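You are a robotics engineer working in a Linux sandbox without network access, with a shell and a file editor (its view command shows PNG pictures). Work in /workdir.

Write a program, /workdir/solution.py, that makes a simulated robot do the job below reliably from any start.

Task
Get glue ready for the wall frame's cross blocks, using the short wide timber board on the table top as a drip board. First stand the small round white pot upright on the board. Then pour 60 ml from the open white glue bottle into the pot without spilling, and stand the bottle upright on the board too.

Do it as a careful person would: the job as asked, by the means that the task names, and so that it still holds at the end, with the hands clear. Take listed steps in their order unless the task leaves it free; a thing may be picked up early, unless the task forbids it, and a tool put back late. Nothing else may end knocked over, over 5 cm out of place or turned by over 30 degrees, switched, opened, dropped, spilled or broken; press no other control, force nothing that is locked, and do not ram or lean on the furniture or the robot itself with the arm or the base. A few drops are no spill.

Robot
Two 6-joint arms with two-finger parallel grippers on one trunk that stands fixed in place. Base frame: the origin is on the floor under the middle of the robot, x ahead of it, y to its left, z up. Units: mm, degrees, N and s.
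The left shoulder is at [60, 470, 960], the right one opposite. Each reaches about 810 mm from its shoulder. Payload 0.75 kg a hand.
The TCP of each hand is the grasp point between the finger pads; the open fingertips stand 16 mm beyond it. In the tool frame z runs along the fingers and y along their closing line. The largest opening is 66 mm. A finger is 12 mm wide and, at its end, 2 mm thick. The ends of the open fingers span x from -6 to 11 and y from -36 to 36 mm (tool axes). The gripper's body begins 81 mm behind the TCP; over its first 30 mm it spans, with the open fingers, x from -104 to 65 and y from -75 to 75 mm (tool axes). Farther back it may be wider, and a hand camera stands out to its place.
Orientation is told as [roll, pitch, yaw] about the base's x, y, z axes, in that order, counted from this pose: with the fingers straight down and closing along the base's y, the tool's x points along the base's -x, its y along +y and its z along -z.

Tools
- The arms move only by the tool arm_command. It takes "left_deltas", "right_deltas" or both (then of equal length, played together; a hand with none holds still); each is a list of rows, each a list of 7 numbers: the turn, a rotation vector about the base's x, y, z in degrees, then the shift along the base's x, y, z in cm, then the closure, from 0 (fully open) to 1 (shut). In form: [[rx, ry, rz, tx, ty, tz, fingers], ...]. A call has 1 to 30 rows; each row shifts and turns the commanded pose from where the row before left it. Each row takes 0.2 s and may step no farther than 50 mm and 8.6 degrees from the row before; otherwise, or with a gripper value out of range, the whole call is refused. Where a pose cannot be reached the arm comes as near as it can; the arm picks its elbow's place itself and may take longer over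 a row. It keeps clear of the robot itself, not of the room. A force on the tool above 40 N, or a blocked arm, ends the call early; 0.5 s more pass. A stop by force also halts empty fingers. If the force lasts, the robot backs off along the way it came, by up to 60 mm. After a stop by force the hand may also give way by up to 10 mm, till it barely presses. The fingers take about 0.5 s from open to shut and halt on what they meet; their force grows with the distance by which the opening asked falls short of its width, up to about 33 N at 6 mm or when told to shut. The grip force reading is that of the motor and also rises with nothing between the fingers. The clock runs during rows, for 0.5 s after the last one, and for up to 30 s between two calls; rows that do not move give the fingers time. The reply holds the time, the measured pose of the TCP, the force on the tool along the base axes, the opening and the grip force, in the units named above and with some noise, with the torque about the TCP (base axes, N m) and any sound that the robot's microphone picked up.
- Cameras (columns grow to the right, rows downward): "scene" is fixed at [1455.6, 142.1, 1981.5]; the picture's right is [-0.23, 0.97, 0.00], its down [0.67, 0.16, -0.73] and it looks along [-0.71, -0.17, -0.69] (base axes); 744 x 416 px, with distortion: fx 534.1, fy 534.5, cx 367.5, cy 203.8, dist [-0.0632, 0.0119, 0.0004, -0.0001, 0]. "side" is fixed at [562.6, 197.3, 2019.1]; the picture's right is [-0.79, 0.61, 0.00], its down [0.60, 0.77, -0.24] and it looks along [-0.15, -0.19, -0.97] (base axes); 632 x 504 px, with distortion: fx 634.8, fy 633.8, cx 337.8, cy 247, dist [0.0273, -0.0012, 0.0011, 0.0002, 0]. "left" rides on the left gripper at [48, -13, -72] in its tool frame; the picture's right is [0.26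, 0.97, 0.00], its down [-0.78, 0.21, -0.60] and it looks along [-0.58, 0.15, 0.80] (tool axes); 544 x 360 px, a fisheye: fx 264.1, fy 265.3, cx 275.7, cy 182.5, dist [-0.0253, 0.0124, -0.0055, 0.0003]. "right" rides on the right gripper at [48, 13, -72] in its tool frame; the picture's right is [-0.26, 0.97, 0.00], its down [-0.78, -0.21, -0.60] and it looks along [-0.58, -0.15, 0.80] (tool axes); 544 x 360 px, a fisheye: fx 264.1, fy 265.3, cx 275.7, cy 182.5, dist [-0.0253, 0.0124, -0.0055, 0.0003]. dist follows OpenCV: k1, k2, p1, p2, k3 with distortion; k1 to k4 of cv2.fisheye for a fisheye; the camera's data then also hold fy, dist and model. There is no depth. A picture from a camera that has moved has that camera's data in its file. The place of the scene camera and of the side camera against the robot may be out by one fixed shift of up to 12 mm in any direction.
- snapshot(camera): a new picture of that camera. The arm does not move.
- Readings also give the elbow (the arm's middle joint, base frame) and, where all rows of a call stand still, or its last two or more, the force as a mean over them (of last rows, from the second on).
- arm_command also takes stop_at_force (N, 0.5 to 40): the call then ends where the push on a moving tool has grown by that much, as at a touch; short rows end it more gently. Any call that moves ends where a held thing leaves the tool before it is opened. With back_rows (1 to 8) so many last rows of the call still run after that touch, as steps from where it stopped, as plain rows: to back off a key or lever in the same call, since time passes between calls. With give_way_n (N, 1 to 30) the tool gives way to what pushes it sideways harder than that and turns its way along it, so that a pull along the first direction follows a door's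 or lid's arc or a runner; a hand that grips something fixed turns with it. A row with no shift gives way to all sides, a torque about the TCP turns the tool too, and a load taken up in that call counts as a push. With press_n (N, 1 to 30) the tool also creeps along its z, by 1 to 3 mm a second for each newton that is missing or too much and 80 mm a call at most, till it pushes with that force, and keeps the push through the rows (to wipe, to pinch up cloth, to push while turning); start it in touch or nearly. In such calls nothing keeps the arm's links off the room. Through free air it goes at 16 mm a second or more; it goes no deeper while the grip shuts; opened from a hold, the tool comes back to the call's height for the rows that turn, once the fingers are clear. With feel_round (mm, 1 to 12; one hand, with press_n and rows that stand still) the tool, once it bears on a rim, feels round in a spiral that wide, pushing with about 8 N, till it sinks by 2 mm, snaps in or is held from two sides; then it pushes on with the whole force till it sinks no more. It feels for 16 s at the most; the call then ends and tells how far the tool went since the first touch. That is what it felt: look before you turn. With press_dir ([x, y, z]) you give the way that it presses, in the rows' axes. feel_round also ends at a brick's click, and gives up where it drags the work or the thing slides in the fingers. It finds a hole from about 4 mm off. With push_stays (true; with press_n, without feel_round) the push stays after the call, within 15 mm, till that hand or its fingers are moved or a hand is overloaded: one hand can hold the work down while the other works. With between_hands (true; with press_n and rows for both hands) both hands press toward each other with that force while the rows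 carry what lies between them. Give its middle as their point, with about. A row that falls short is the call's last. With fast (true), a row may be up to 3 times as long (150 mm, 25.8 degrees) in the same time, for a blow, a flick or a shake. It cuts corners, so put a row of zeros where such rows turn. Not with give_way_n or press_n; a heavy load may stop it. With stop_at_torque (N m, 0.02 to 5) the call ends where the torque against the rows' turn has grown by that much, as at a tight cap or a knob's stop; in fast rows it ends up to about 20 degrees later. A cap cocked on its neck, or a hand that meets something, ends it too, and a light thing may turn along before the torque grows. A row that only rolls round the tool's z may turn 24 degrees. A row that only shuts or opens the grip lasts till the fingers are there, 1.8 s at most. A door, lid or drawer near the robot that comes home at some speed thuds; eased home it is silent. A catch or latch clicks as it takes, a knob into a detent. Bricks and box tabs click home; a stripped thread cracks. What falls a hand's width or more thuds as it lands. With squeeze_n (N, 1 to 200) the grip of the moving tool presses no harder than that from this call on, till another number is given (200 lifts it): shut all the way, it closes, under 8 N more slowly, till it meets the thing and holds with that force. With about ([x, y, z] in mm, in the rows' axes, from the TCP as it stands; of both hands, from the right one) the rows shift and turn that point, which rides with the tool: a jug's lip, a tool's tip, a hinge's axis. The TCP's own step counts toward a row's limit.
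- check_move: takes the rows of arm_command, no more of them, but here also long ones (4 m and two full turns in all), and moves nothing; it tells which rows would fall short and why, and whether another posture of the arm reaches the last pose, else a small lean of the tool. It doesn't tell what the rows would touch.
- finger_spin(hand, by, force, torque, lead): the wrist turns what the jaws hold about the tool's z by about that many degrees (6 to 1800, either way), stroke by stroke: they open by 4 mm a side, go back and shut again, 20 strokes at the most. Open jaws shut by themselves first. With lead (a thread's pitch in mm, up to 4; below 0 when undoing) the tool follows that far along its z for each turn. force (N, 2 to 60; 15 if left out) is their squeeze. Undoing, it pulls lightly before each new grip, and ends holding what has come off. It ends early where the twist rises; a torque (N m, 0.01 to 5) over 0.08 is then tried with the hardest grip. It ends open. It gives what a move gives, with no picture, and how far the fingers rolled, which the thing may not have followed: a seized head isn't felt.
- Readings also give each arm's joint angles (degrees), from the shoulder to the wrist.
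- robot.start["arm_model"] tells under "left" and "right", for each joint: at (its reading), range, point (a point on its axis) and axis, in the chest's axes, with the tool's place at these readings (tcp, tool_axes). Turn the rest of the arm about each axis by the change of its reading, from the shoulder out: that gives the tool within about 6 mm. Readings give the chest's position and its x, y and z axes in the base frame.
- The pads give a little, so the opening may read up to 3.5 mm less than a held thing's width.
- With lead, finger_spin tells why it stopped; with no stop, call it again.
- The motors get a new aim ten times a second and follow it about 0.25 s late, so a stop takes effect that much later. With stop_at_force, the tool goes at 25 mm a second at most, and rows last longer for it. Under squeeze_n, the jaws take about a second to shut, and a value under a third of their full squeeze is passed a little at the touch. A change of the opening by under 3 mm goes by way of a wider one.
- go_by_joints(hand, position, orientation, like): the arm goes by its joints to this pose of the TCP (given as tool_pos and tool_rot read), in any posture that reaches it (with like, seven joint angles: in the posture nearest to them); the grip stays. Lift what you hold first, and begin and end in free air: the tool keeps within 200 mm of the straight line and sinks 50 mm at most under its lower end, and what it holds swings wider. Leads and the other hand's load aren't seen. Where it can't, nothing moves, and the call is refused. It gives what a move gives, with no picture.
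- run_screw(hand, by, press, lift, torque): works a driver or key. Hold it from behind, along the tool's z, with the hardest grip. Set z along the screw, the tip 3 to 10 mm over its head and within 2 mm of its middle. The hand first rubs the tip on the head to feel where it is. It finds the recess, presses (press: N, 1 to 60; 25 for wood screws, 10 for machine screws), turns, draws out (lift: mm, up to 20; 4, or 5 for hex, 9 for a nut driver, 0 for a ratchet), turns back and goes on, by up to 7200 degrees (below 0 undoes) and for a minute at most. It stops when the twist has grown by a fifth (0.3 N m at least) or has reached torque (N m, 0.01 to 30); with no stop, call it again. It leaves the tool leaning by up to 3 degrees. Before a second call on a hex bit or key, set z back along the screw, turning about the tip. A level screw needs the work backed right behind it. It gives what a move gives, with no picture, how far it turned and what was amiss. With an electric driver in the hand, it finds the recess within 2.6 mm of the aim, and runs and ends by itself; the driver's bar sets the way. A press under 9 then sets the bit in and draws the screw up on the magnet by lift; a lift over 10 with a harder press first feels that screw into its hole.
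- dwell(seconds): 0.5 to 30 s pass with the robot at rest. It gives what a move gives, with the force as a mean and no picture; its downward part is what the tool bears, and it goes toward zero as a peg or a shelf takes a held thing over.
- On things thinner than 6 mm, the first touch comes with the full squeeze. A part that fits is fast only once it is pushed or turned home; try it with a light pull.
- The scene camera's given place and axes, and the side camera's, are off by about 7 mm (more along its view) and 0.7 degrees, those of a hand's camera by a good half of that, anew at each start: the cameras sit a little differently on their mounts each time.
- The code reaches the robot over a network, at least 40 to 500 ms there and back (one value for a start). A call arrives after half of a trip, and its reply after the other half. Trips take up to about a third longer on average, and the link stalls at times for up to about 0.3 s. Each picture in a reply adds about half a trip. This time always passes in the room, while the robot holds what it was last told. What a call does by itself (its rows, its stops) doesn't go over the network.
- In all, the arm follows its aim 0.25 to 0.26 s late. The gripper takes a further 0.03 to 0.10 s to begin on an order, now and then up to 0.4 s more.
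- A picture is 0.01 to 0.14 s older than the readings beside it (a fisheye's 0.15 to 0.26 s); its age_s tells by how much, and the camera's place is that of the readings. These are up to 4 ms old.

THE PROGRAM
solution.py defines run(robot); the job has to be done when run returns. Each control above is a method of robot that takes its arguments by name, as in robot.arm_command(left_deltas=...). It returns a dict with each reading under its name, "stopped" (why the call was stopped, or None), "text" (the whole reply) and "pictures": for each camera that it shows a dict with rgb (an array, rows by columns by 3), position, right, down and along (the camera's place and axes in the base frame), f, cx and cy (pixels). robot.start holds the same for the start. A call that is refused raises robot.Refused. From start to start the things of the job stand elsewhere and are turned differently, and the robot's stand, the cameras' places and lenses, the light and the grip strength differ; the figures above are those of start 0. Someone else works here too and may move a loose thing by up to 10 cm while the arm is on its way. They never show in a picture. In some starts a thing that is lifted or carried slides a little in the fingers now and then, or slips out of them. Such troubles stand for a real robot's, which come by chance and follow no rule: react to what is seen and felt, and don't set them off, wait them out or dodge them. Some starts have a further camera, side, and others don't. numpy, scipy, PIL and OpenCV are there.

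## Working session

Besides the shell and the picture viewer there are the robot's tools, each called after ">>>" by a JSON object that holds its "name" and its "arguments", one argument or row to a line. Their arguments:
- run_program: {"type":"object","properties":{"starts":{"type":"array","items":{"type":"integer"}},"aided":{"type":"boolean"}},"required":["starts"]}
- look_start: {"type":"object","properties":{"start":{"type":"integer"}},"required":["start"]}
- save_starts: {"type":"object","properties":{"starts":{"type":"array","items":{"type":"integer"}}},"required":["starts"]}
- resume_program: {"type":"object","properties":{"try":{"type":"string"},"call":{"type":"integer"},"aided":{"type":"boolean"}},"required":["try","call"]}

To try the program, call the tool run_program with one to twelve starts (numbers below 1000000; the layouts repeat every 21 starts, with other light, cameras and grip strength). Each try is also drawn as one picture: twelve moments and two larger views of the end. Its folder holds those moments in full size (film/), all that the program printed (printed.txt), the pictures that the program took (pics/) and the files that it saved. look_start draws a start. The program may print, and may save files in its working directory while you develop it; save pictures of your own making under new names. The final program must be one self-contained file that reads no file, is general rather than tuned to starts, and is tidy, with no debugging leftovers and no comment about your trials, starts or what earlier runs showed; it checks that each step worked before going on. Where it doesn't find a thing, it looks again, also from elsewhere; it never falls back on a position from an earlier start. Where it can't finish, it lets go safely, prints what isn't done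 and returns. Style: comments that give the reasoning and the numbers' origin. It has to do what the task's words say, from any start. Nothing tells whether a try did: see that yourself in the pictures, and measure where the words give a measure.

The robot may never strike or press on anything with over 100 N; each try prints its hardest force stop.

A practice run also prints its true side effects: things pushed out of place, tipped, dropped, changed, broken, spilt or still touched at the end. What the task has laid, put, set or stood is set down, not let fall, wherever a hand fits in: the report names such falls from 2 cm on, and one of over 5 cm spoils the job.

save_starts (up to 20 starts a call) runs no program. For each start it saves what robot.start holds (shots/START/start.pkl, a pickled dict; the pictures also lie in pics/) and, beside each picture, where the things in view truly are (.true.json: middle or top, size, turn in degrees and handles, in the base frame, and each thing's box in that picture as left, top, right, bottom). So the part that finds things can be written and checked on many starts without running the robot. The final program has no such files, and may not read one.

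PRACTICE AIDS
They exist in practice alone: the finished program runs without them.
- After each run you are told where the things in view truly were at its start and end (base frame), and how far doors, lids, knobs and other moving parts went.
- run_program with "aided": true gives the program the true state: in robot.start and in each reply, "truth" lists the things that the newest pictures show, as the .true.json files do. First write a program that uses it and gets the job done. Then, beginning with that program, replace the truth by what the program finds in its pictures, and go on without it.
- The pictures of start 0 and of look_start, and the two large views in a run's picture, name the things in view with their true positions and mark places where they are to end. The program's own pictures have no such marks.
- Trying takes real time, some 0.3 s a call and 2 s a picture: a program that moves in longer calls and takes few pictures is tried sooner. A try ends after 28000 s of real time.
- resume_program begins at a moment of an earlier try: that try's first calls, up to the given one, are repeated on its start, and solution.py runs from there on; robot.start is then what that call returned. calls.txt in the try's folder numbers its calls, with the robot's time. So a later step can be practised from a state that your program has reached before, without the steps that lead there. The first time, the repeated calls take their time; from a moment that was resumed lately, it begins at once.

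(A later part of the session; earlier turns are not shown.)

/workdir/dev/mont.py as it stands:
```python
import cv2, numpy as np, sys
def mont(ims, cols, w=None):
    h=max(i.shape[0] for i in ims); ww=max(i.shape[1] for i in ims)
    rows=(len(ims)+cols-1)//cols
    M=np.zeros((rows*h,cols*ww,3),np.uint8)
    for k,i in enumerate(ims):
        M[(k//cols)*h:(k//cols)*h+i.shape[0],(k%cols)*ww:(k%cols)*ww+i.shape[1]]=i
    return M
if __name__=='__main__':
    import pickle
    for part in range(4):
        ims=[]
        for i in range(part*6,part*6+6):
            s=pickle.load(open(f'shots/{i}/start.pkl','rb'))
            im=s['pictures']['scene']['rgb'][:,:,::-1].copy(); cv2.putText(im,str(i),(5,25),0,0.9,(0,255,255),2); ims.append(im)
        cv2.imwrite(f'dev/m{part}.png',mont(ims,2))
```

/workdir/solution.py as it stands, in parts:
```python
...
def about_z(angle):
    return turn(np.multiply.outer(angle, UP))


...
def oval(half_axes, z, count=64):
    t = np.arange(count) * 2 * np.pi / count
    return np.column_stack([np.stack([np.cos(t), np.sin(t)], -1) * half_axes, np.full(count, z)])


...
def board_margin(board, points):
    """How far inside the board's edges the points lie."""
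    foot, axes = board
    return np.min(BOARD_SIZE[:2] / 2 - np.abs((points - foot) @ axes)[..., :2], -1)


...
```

View /workdir/dev/v.png

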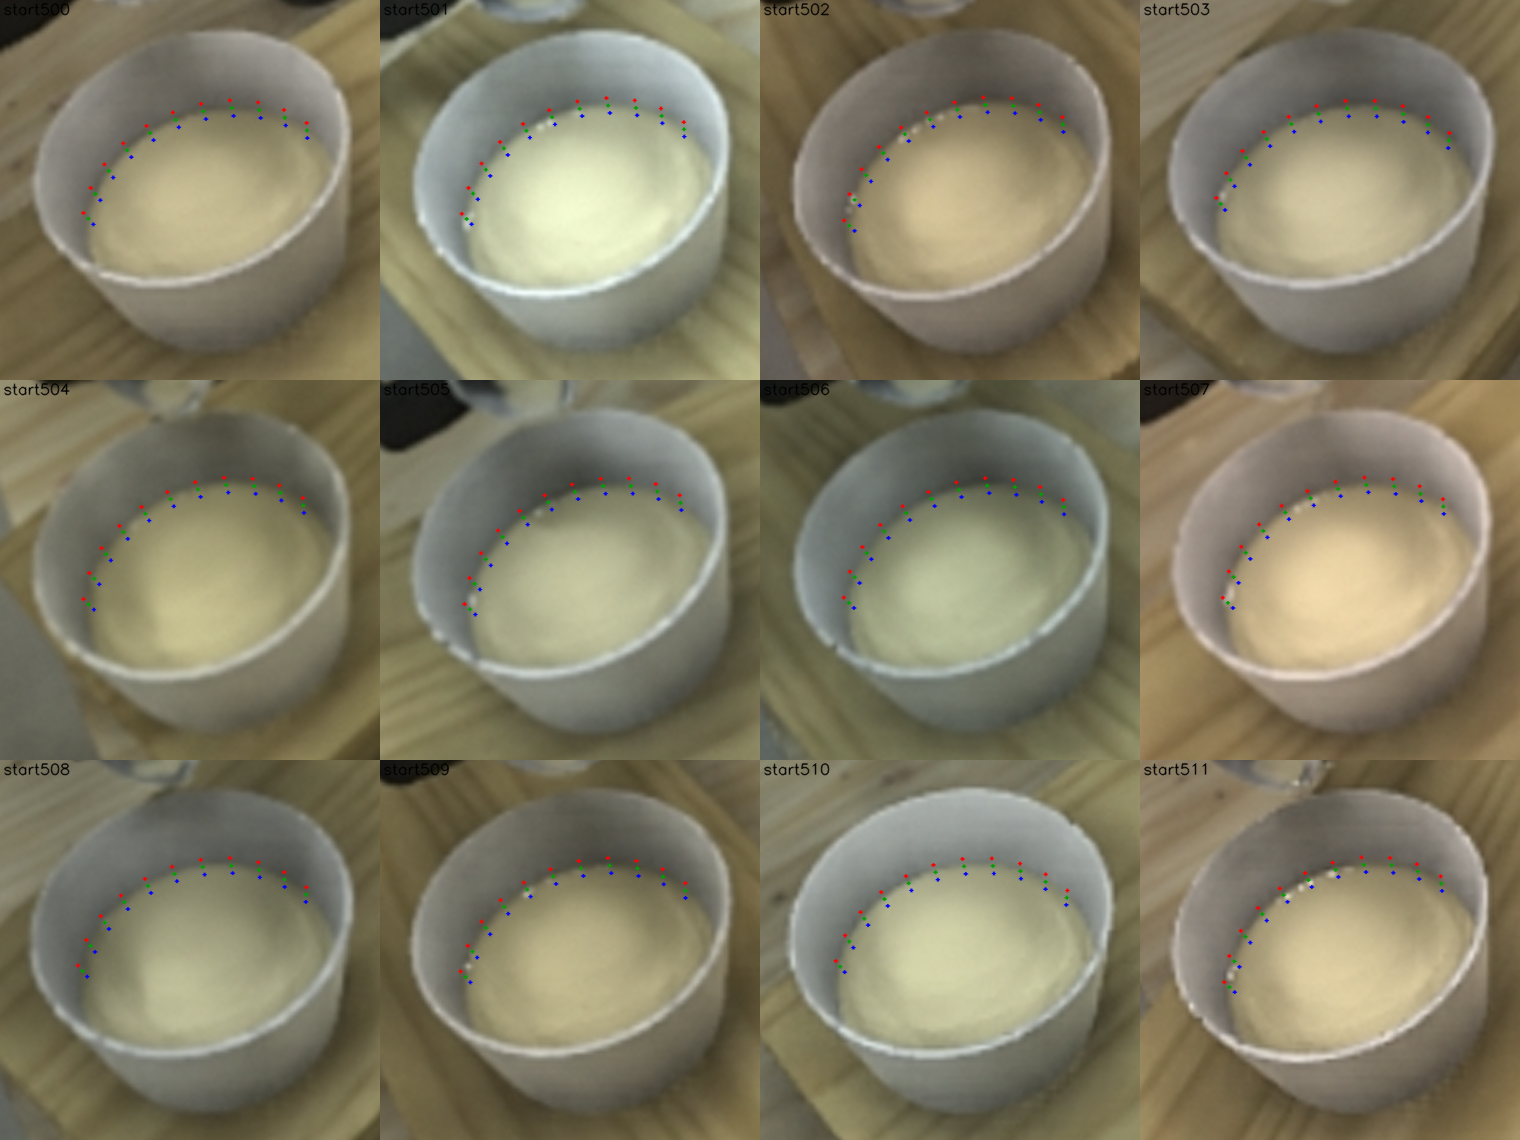

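View /workdir/runs/064_start510/film.png

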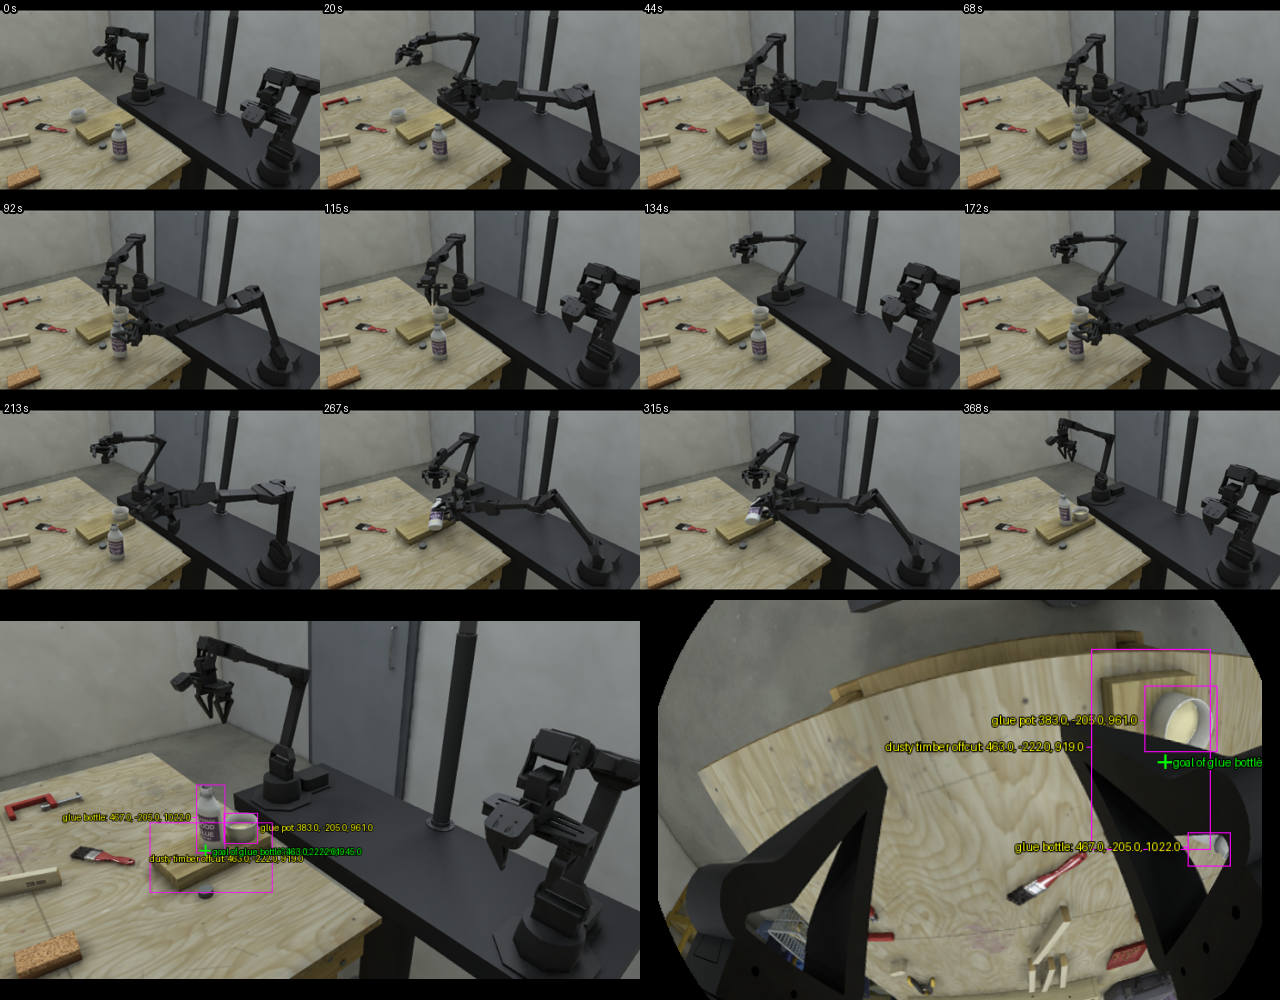

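>>> {"name": "run_program", "arguments": {
  "starts": [512,513,514,515,516,517,518,519,520]
}}

```text
start 512: the program ran to its end; ended at 200 s after 151 calls; force stops 0; side effects: none; picture: runs/065_start512/film.png
truly, at the start (base frame, mm): glue pot middle [624.0, -229.0, 923.0], turned -114.0 degrees; dusty timber offcut middle [540.0, -19.0, 919.0], turned -90.0 degrees; glue bottle middle [579.0, 229.0, 984.0], turned 81.0 degrees
truly, at the end (base frame, mm): glue pot middle [538.0, -59.0, 961.0], turned -124.0 degrees; dusty timber offcut middle [540.0, -19.0, 919.0], turned -90.0 degrees; glue bottle middle [546.0, 48.0, 1022.0], turned 155.0 degrees
truly, parts that move: clamp screw turns from 0 (shut) to 5400 (open) degrees: 0 at the start, 0 to 0 on the way, 0 at the end; clamp pad slides from 0 (shut) to 60 (open) mm: 0 at the start, 0 to 0 on the way, 0 at the end
Done: pot and bottle stand on the board, with 59 ml of glue in the pot.

start 513: the program ran to its end; ended at 212 s after 159 calls; force stops 0; side effects: none; picture: runs/065_start513/film.png
truly, at the start (base frame, mm): glue pot middle [670.0, -285.0, 923.0], turned -16.0 degrees; dusty timber offcut middle [670.0, -62.0, 919.0], turned 21.0 degrees; glue bottle middle [617.0, 288.0, 984.0], turned -153.0 degrees
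truly, at the end (base frame, mm): glue pot middle [585.0, -74.0, 961.0], turned -14.0 degrees; dusty timber offcut middle [670.0, -62.0, 919.0], turned 21.0 degrees; glue bottle middle [663.0, -39.0, 1022.0], turned 124.0 degrees
truly, parts that move: clamp screw turns from 0 (shut) to 5400 (open) degrees: 0 at the start, 0 to 0 on the way, 0 at the end; clamp pad slides from 0 (shut) to 60 (open) mm: 0 at the start, 0 to 0 on the way, 0 at the end
Done: pot and bottle stand on the board, with 60 ml of glue in the pot.

start 514: the program ran to its end; ended at 254 s after 168 calls; force stops 0; side effects: none; picture: runs/065_start514/film.png
truly, at the start (base frame, mm): glue pot middle [599.0, -259.0, 923.0], turned -3.0 degrees; dusty timber offcut middle [645.0, 58.0, 919.0], turned -169.0 degrees; glue bottle middle [590.0, 232.0, 984.0], turned 28.0 degrees
truly, at the end (base frame, mm): glue pot middle [567.0, 29.0, 961.0], turned -3.0 degrees; dusty timber offcut middle [645.0, 58.0, 919.0], turned -169.0 degrees; glue bottle middle [664.0, 71.0, 1022.0], turned -26.0 degrees
truly, parts that move: clamp screw turns from 0 (shut) to 5400 (open) degrees: 0 at the start, 0 to 0 on the way, 0 at the end; clamp pad slides from 0 (shut) to 60 (open) mm: 0 at the start, 0 to 0 on the way, 0 at the end
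Done: pot and bottle stand on the board, with 59 ml of glue in the pot.

start 515: the program ran to its end; ended at 260 s after 172 calls; force stops 0; side effects: none; picture: runs/065_start515/film.png
truly, at the start (base frame, mm): glue pot middle [639.0, -244.0, 923.0], turned -88.0 degrees; dusty timber offcut middle [537.0, 76.0, 919.0], turned 89.0 degrees; glue bottle middle [521.0, 363.0, 984.0], turned -38.0 degrees
truly, at the end (base frame, mm): glue pot middle [533.0, 10.0, 961.0], turned -87.0 degrees; dusty timber offcut middle [537.0, 76.0, 919.0], turned 89.0 degrees; glue bottle middle [537.0, 136.0, 1022.0], turned -18.0 degrees
truly, parts that move: clamp screw turns from 0 (shut) to 5400 (open) degrees: 0 at the start, 0 to 0 on the way, 0 at the end; clamp pad slides from 0 (shut) to 60 (open) mm: 0 at the start, 0 to 0 on the way, 0 at the end
Done: pot and bottle stand on the board, with 60 ml of glue in the pot.

start 516: the program ran to its end; ended at 235 s after 163 calls; force stops 0; side effects: none; picture: runs/065_start516/film.png
truly, at the start (base frame, mm): glue pot middle [580.0, -164.0, 923.0], turned -70.0 degrees; dusty timber offcut middle [509.0, 163.0, 919.0], turned -95.0 degrees; glue bottle middle [673.0, 341.0, 984.0], turned 117.0 degrees
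truly, at the end (base frame, mm): glue pot middle [495.0, 93.0, 961.0], turned -77.0 degrees; dusty timber offcut middle [509.0, 163.0, 919.0], turned -96.0 degrees; glue bottle middle [521.0, 201.0, 1022.0], turned 164.0 degrees
truly, parts that move: clamp screw turns from 0 (shut) to 5400 (open) degrees: 0 at the start, 0 to 0 on the way, 0 at the end; clamp pad slides from 0 (shut) to 60 (open) mm: 0 at the start, 0 to 0 on the way, 0 at the end
Done: pot and bottle stand on the board, with 60 ml of glue in the pot.

start 517: the program ran to its end; ended at 259 s after 155 calls; force stops 0; side effects: none; picture: runs/065_start517/film.png
truly, at the start (base frame, mm): glue pot middle [503.0, -254.0, 923.0], turned 56.0 degrees; dusty timber offcut middle [584.0, -85.0, 919.0], turned -169.0 degrees; glue bottle middle [662.0, 256.0, 984.0], turned 147.0 degrees
truly, at the end (base frame, mm): glue pot middle [514.0, -88.0, 961.0], turned 37.0 degrees; dusty timber offcut middle [584.0, -85.0, 919.0], turned -169.0 degrees; glue bottle middle [608.0, -59.0, 1022.0], turned 122.0 degrees
truly, parts that move: clamp screw turns from 0 (shut) to 5400 (open) degrees: 0 at the start, 0 to 0 on the way, 0 at the end; clamp pad slides from 0 (shut) to 60 (open) mm: 0 at the start, 0 to 0 on the way, 0 at the end
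Done: pot and bottle stand on the board, with 61 ml of glue in the pot.

start 518: the program ran to its end; ended at 321 s after 198 calls; force stops 0; side effects: none; picture: runs/065_start518/film.png
truly, at the start (base frame, mm): glue pot middle [519.0, -400.0, 923.0], turned -55.0 degrees; dusty timber offcut middle [620.0, -62.0, 919.0], turned 93.0 degrees; glue bottle middle [621.0, 264.0, 984.0], turned 5.0 degrees
truly, at the end (base frame, mm): glue pot middle [604.0, -55.0, 961.0], turned -57.0 degrees; dusty timber offcut middle [620.0, -62.0, 919.0], turned 93.0 degrees; glue bottle middle [638.0, 19.0, 1022.0], turned -27.0 degrees
truly, parts that move: clamp screw turns from 0 (shut) to 5400 (open) degrees: 0 at the start, 0 to 0 on the way, 0 at the end; clamp pad slides from 0 (shut) to 60 (open) mm: 0 at the start, 0 to 0 on the way, 0 at the end
Trouble: the bottle has slid in the fingers.
Trouble: the bottle has slid in the fingers.
Done: pot and bottle stand on the board, with 59 ml of glue in the pot.

start 519: the program ran to its end; ended at 659 s after 355 calls; force stops 0; side effects: none; picture: runs/065_start519/film.png
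truly, at the start (base frame, mm): glue pot middle [523.0, -407.0, 923.0], turned 57.0 degrees; dusty timber offcut middle [595.0, -114.0, 919.0], turned 155.0 degrees; glue bottle middle [521.0, 188.0, 984.0], turned -11.0 degrees
truly, at the end (base frame, mm): glue pot middle [576.0, -85.0, 961.0], turned 94.0 degrees; dusty timber offcut middle [595.0, -114.0, 919.0], turned 155.0 degrees; glue bottle middle [497.0, -104.0, 1022.0], turned -34.0 degrees
truly, parts that move: clamp screw turns from 0 (shut) to 5400 (open) degrees: 0 at the start, 0 to 0 on the way, 0 at the end; clamp pad slides from 0 (shut) to 60 (open) mm: 0 at the start, 0 to 0 on the way, 0 at the end
Trouble: the bottle has slid in the fingers.
Trouble: the bottle has slid in the fingers.
Trouble: the bottle has slid in the fingers.
Done: pot and bottle stand on the board, with 61 ml of glue in the pot.

start 520: the program ran to its end; ended at 226 s after 168 calls; force stops 0; side effects: none; picture: runs/065_start520/film.png
truly, at the start (base frame, mm): glue pot middle [502.0, -164.0, 923.0], turned -110.0 degrees; dusty timber offcut middle [552.0, 77.0, 919.0], turned -92.0 degrees; glue bottle middle [532.0, 445.0, 984.0], turned 56.0 degrees
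truly, at the end (base frame, mm): glue pot middle [545.0, 3.0, 961.0], turned -109.0 degrees; dusty timber offcut middle [552.0, 77.0, 919.0], turned -92.0 degrees; glue bottle middle [560.0, 119.0, 1022.0], turned -16.0 degrees
truly, parts that move: clamp screw turns from 0 (shut) to 5400 (open) degrees: 0 at the start, 0 to 0 on the way, 0 at the end
Done: pot and bottle stand on the board, with 60 ml of glue in the pot.
```

```bash
cd /workdir/dev; python3 vol.py 065_start512:538:-59 065_start513:585:-74 065_start514:567:29 065_start515:533:10 065_start516:495:93 065_start517:514:-88 065_start518:604:-55 065_start519:576:-85 065_start520:545:3
python3 - <<'EOF'
# how far inside the board's edge each foot truly stands, from the reported end poses
from u import *
E={500:(582,-59,561,-66,175,473,-71,148),501:(506,-149,519,-163,91,544,-73,146),502:(574,40,590,118,-90,588,153,-8),503:(548,51,624,96,-162,654,111,163),
504:(508,92,592,133,16,653,141,170),505:(581,-58,568,-49,-20,495,-18,-45),506:(529,19,527,65,98,520,132,-16),507:(577,-69,556,-82,1,473,-99,-35),
508:(524,69,595,101,-163,633,118,172),509:(539,17,540,72,-90,546,131,-16),510:(383,-205,463,-222,3,467,-205,110),511:(511,-88,568,-67,-155,604,-40,-45),
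512:(538,-59,540,-19,-90,546,48,155),513:(585,-74,670,-62,21,663,-39,124),514:(567,29,645,58,-169,664,71,-26),515:(533,10,537,76,89,537,136,-18),
516:(495,93,509,163,-96,521,201,164),517:(514,-88,584,-85,-169,608,-59,122),518:(604,-55,620,-62,93,638,19,-27),519:(576,-85,595,-114,155,497,-104,-34),520:(545,3,552,77,-92,560,119,-16)}
for k,(px,py,bx,by,ba,gx,gy,ga) in E.items():
    B=(np.array([bx,by,900.]),M.about_z(ba))
    print(k,'pot %.0f'%M.board_margin(B,M.oval(M.POT_FOOT,0)+[px,py,0]).min(),'bottle %.0f'%M.board_margin(B,M.oval(M.BOTTLE_HALF,0)@M.about_z(ga).T+[gx,gy,0]).min(),'apart %.0f'%np.hypot(px-gx,py-gy),end=' | ')
EOF
echo; cmp ../solution.py final_v3.py && echo unchanged; grep -n "open(\|pickle\|truth\|DEV" ../solution.py; cat ../runs/06[45]*/printed.txt | grep Trouble | sort | uniq -c; grep -l slid ../runs/06[45]*/printed.txt
```

```text
065_start512 [('far', '168_right.png', np.float64(0.51), np.float64(62.5)), ('close', '147_right.png', np.float64(0.57), np.float64(59.3))]
065_start513 [('far', '174_right.png', np.float64(0.43), np.float64(58.1)), ('close', '149_right.png', np.float64(0.48), np.float64(60.1))]
065_start514 [('far', '190_right.png', np.float64(0.48), np.float64(60.1)), ('close', '160_right.png', np.float64(0.54), np.float64(58.5))]
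065_start515 [('far', '197_right.png', np.float64(0.46), np.float64(58.6)), ('close', '172_right.png', np.float64(0.54), np.float64(60.2))]
065_start516 [('far', '184_right.png', np.float64(0.41), np.float64(56.0)), ('close', '163_right.png', np.float64(0.49), np.float64(59.6))]
065_start517 [('far', '177_right.png', np.float64(0.45), np.float64(60.6)), ('close', '150_right.png', np.float64(0.52), np.float64(61.1))]
065_start518 [('far', '224_right.png', np.float64(0.48), np.float64(58.8)), ('close', '202_right.png', np.float64(0.58), np.float64(59.3))]
065_start519 [('far', '392_right.png', np.float64(0.4), np.float64(65.1)), ('close', '363_right.png', np.float64(0.51), np.float64(60.7))]
065_start520 [('far', '187_right.png', np.float64(0.52), np.float64(57.2)), ('close', '164_right.png', np.float64(0.55), np.float64(60.2))]
500 pot 25 bottle 18 apart 110 | 501 pot 21 bottle 14 apart 85 | 502 pot 18 bottle 36 apart 114 | 503 pot 13 bottle 39 apart 122 | 504 pot 7 bottle 36 apart 153 | 505 pot 30 bottle 25 apart 95 | 506 pot 29 bottle 37 apart 113 | 507 pot 21 bottle 23 apart 108 | 508 pot 22 bottle 40 apart 120 | 509 pot 33 bottle 33 apart 114 | 510 pot 13 bottle 22 apart 84 | 511 pot 29 bottle 30 apart 105 | 512 pot 32 bottle 33 apart 107 | 513 pot 15 bottle 14 apart 85 | 514 pot 17 bottle 35 apart 106 | 515 pot 31 bottle 38 apart 126 | 516 pot 27 bottle 30 apart 111 | 517 pot 23 bottle 18 apart 98 | 518 pot 18 bottle 18 apart 81 | 519 pot 16 bottle 10 apart 81 | 520 pot 25 bottle 32 apart 117 | 
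unchanged
      8 Trouble: the bottle has slid in the fingers.
      3 Trouble: the pot is not where it was.
../runs/064_start508/printed.txt
../runs/064_start510/printed.txt
../runs/065_start518/printed.txt
../runs/065_start519/printed.txt
```

View /workdir/dev/v.png

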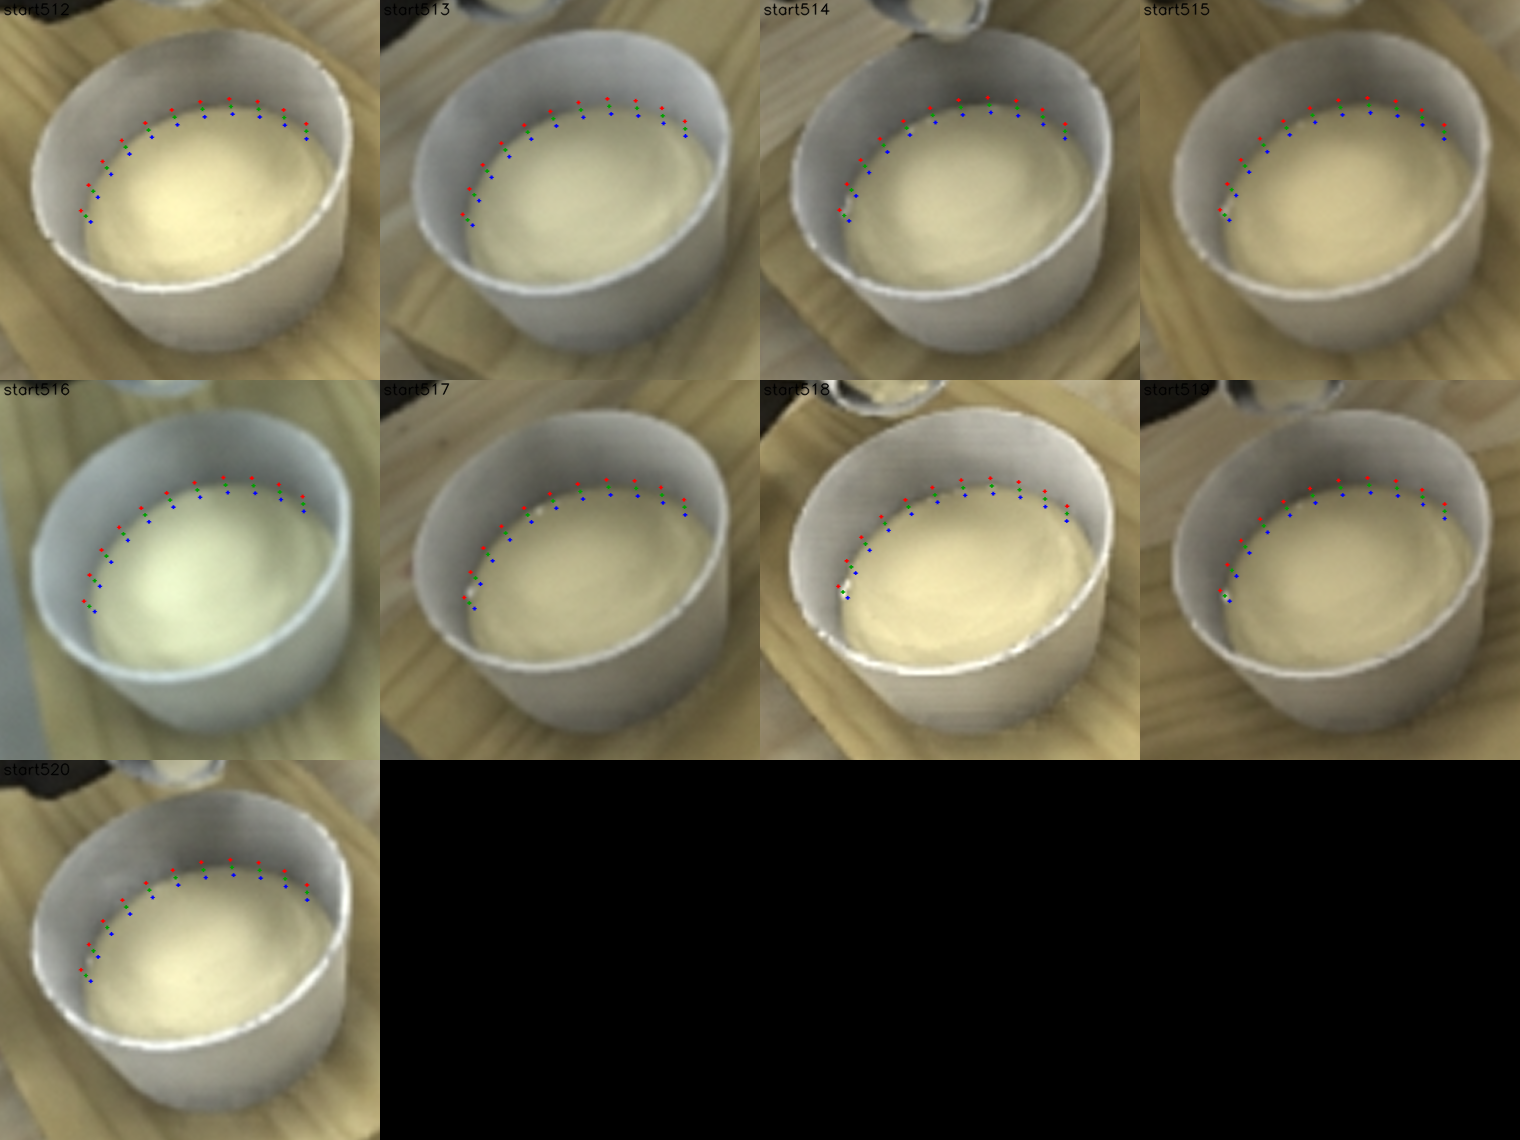

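View /workdir/runs/065_start519/film.png

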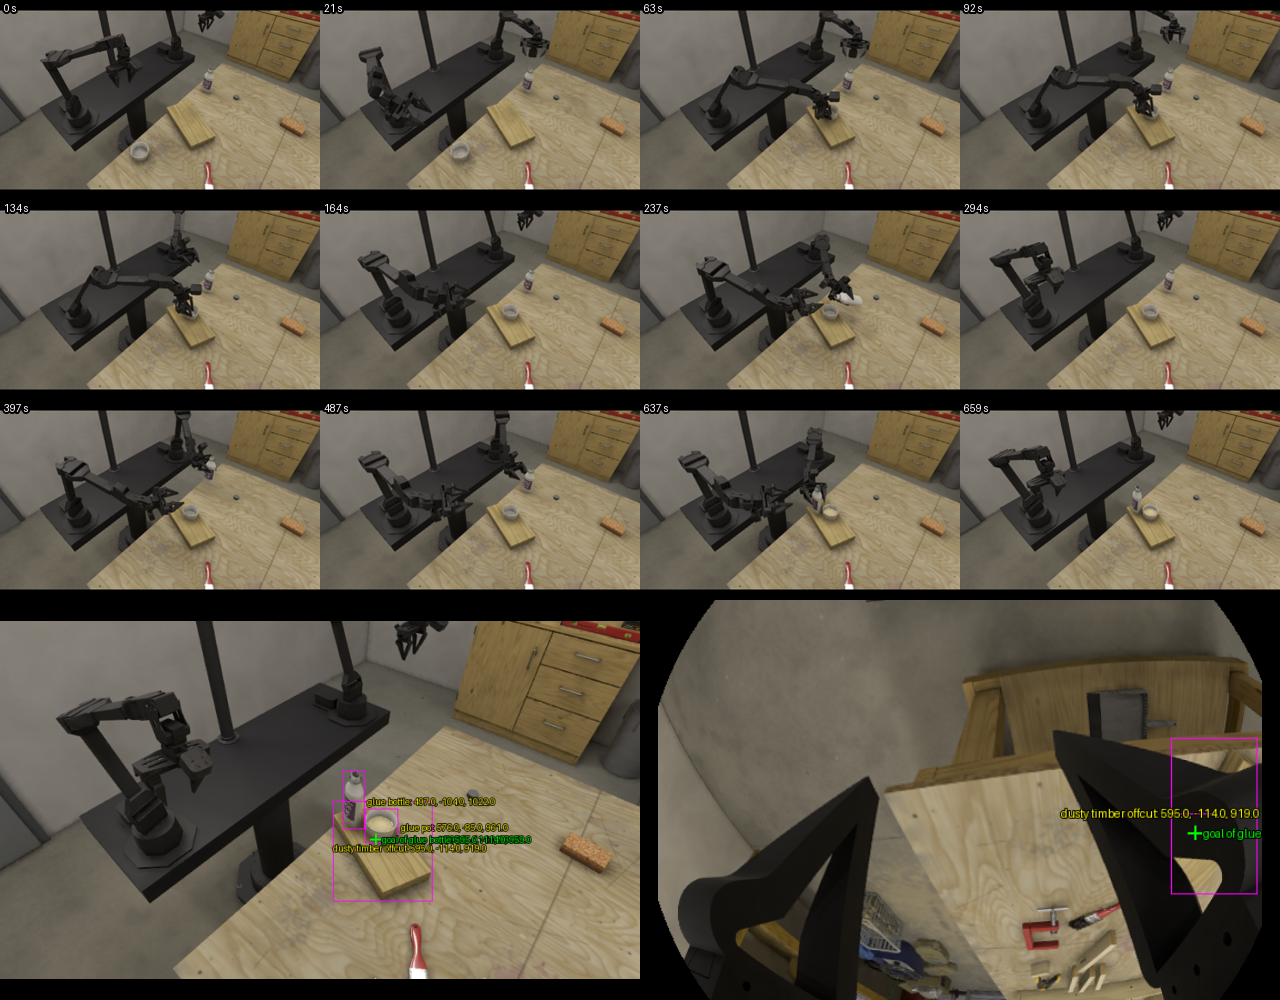

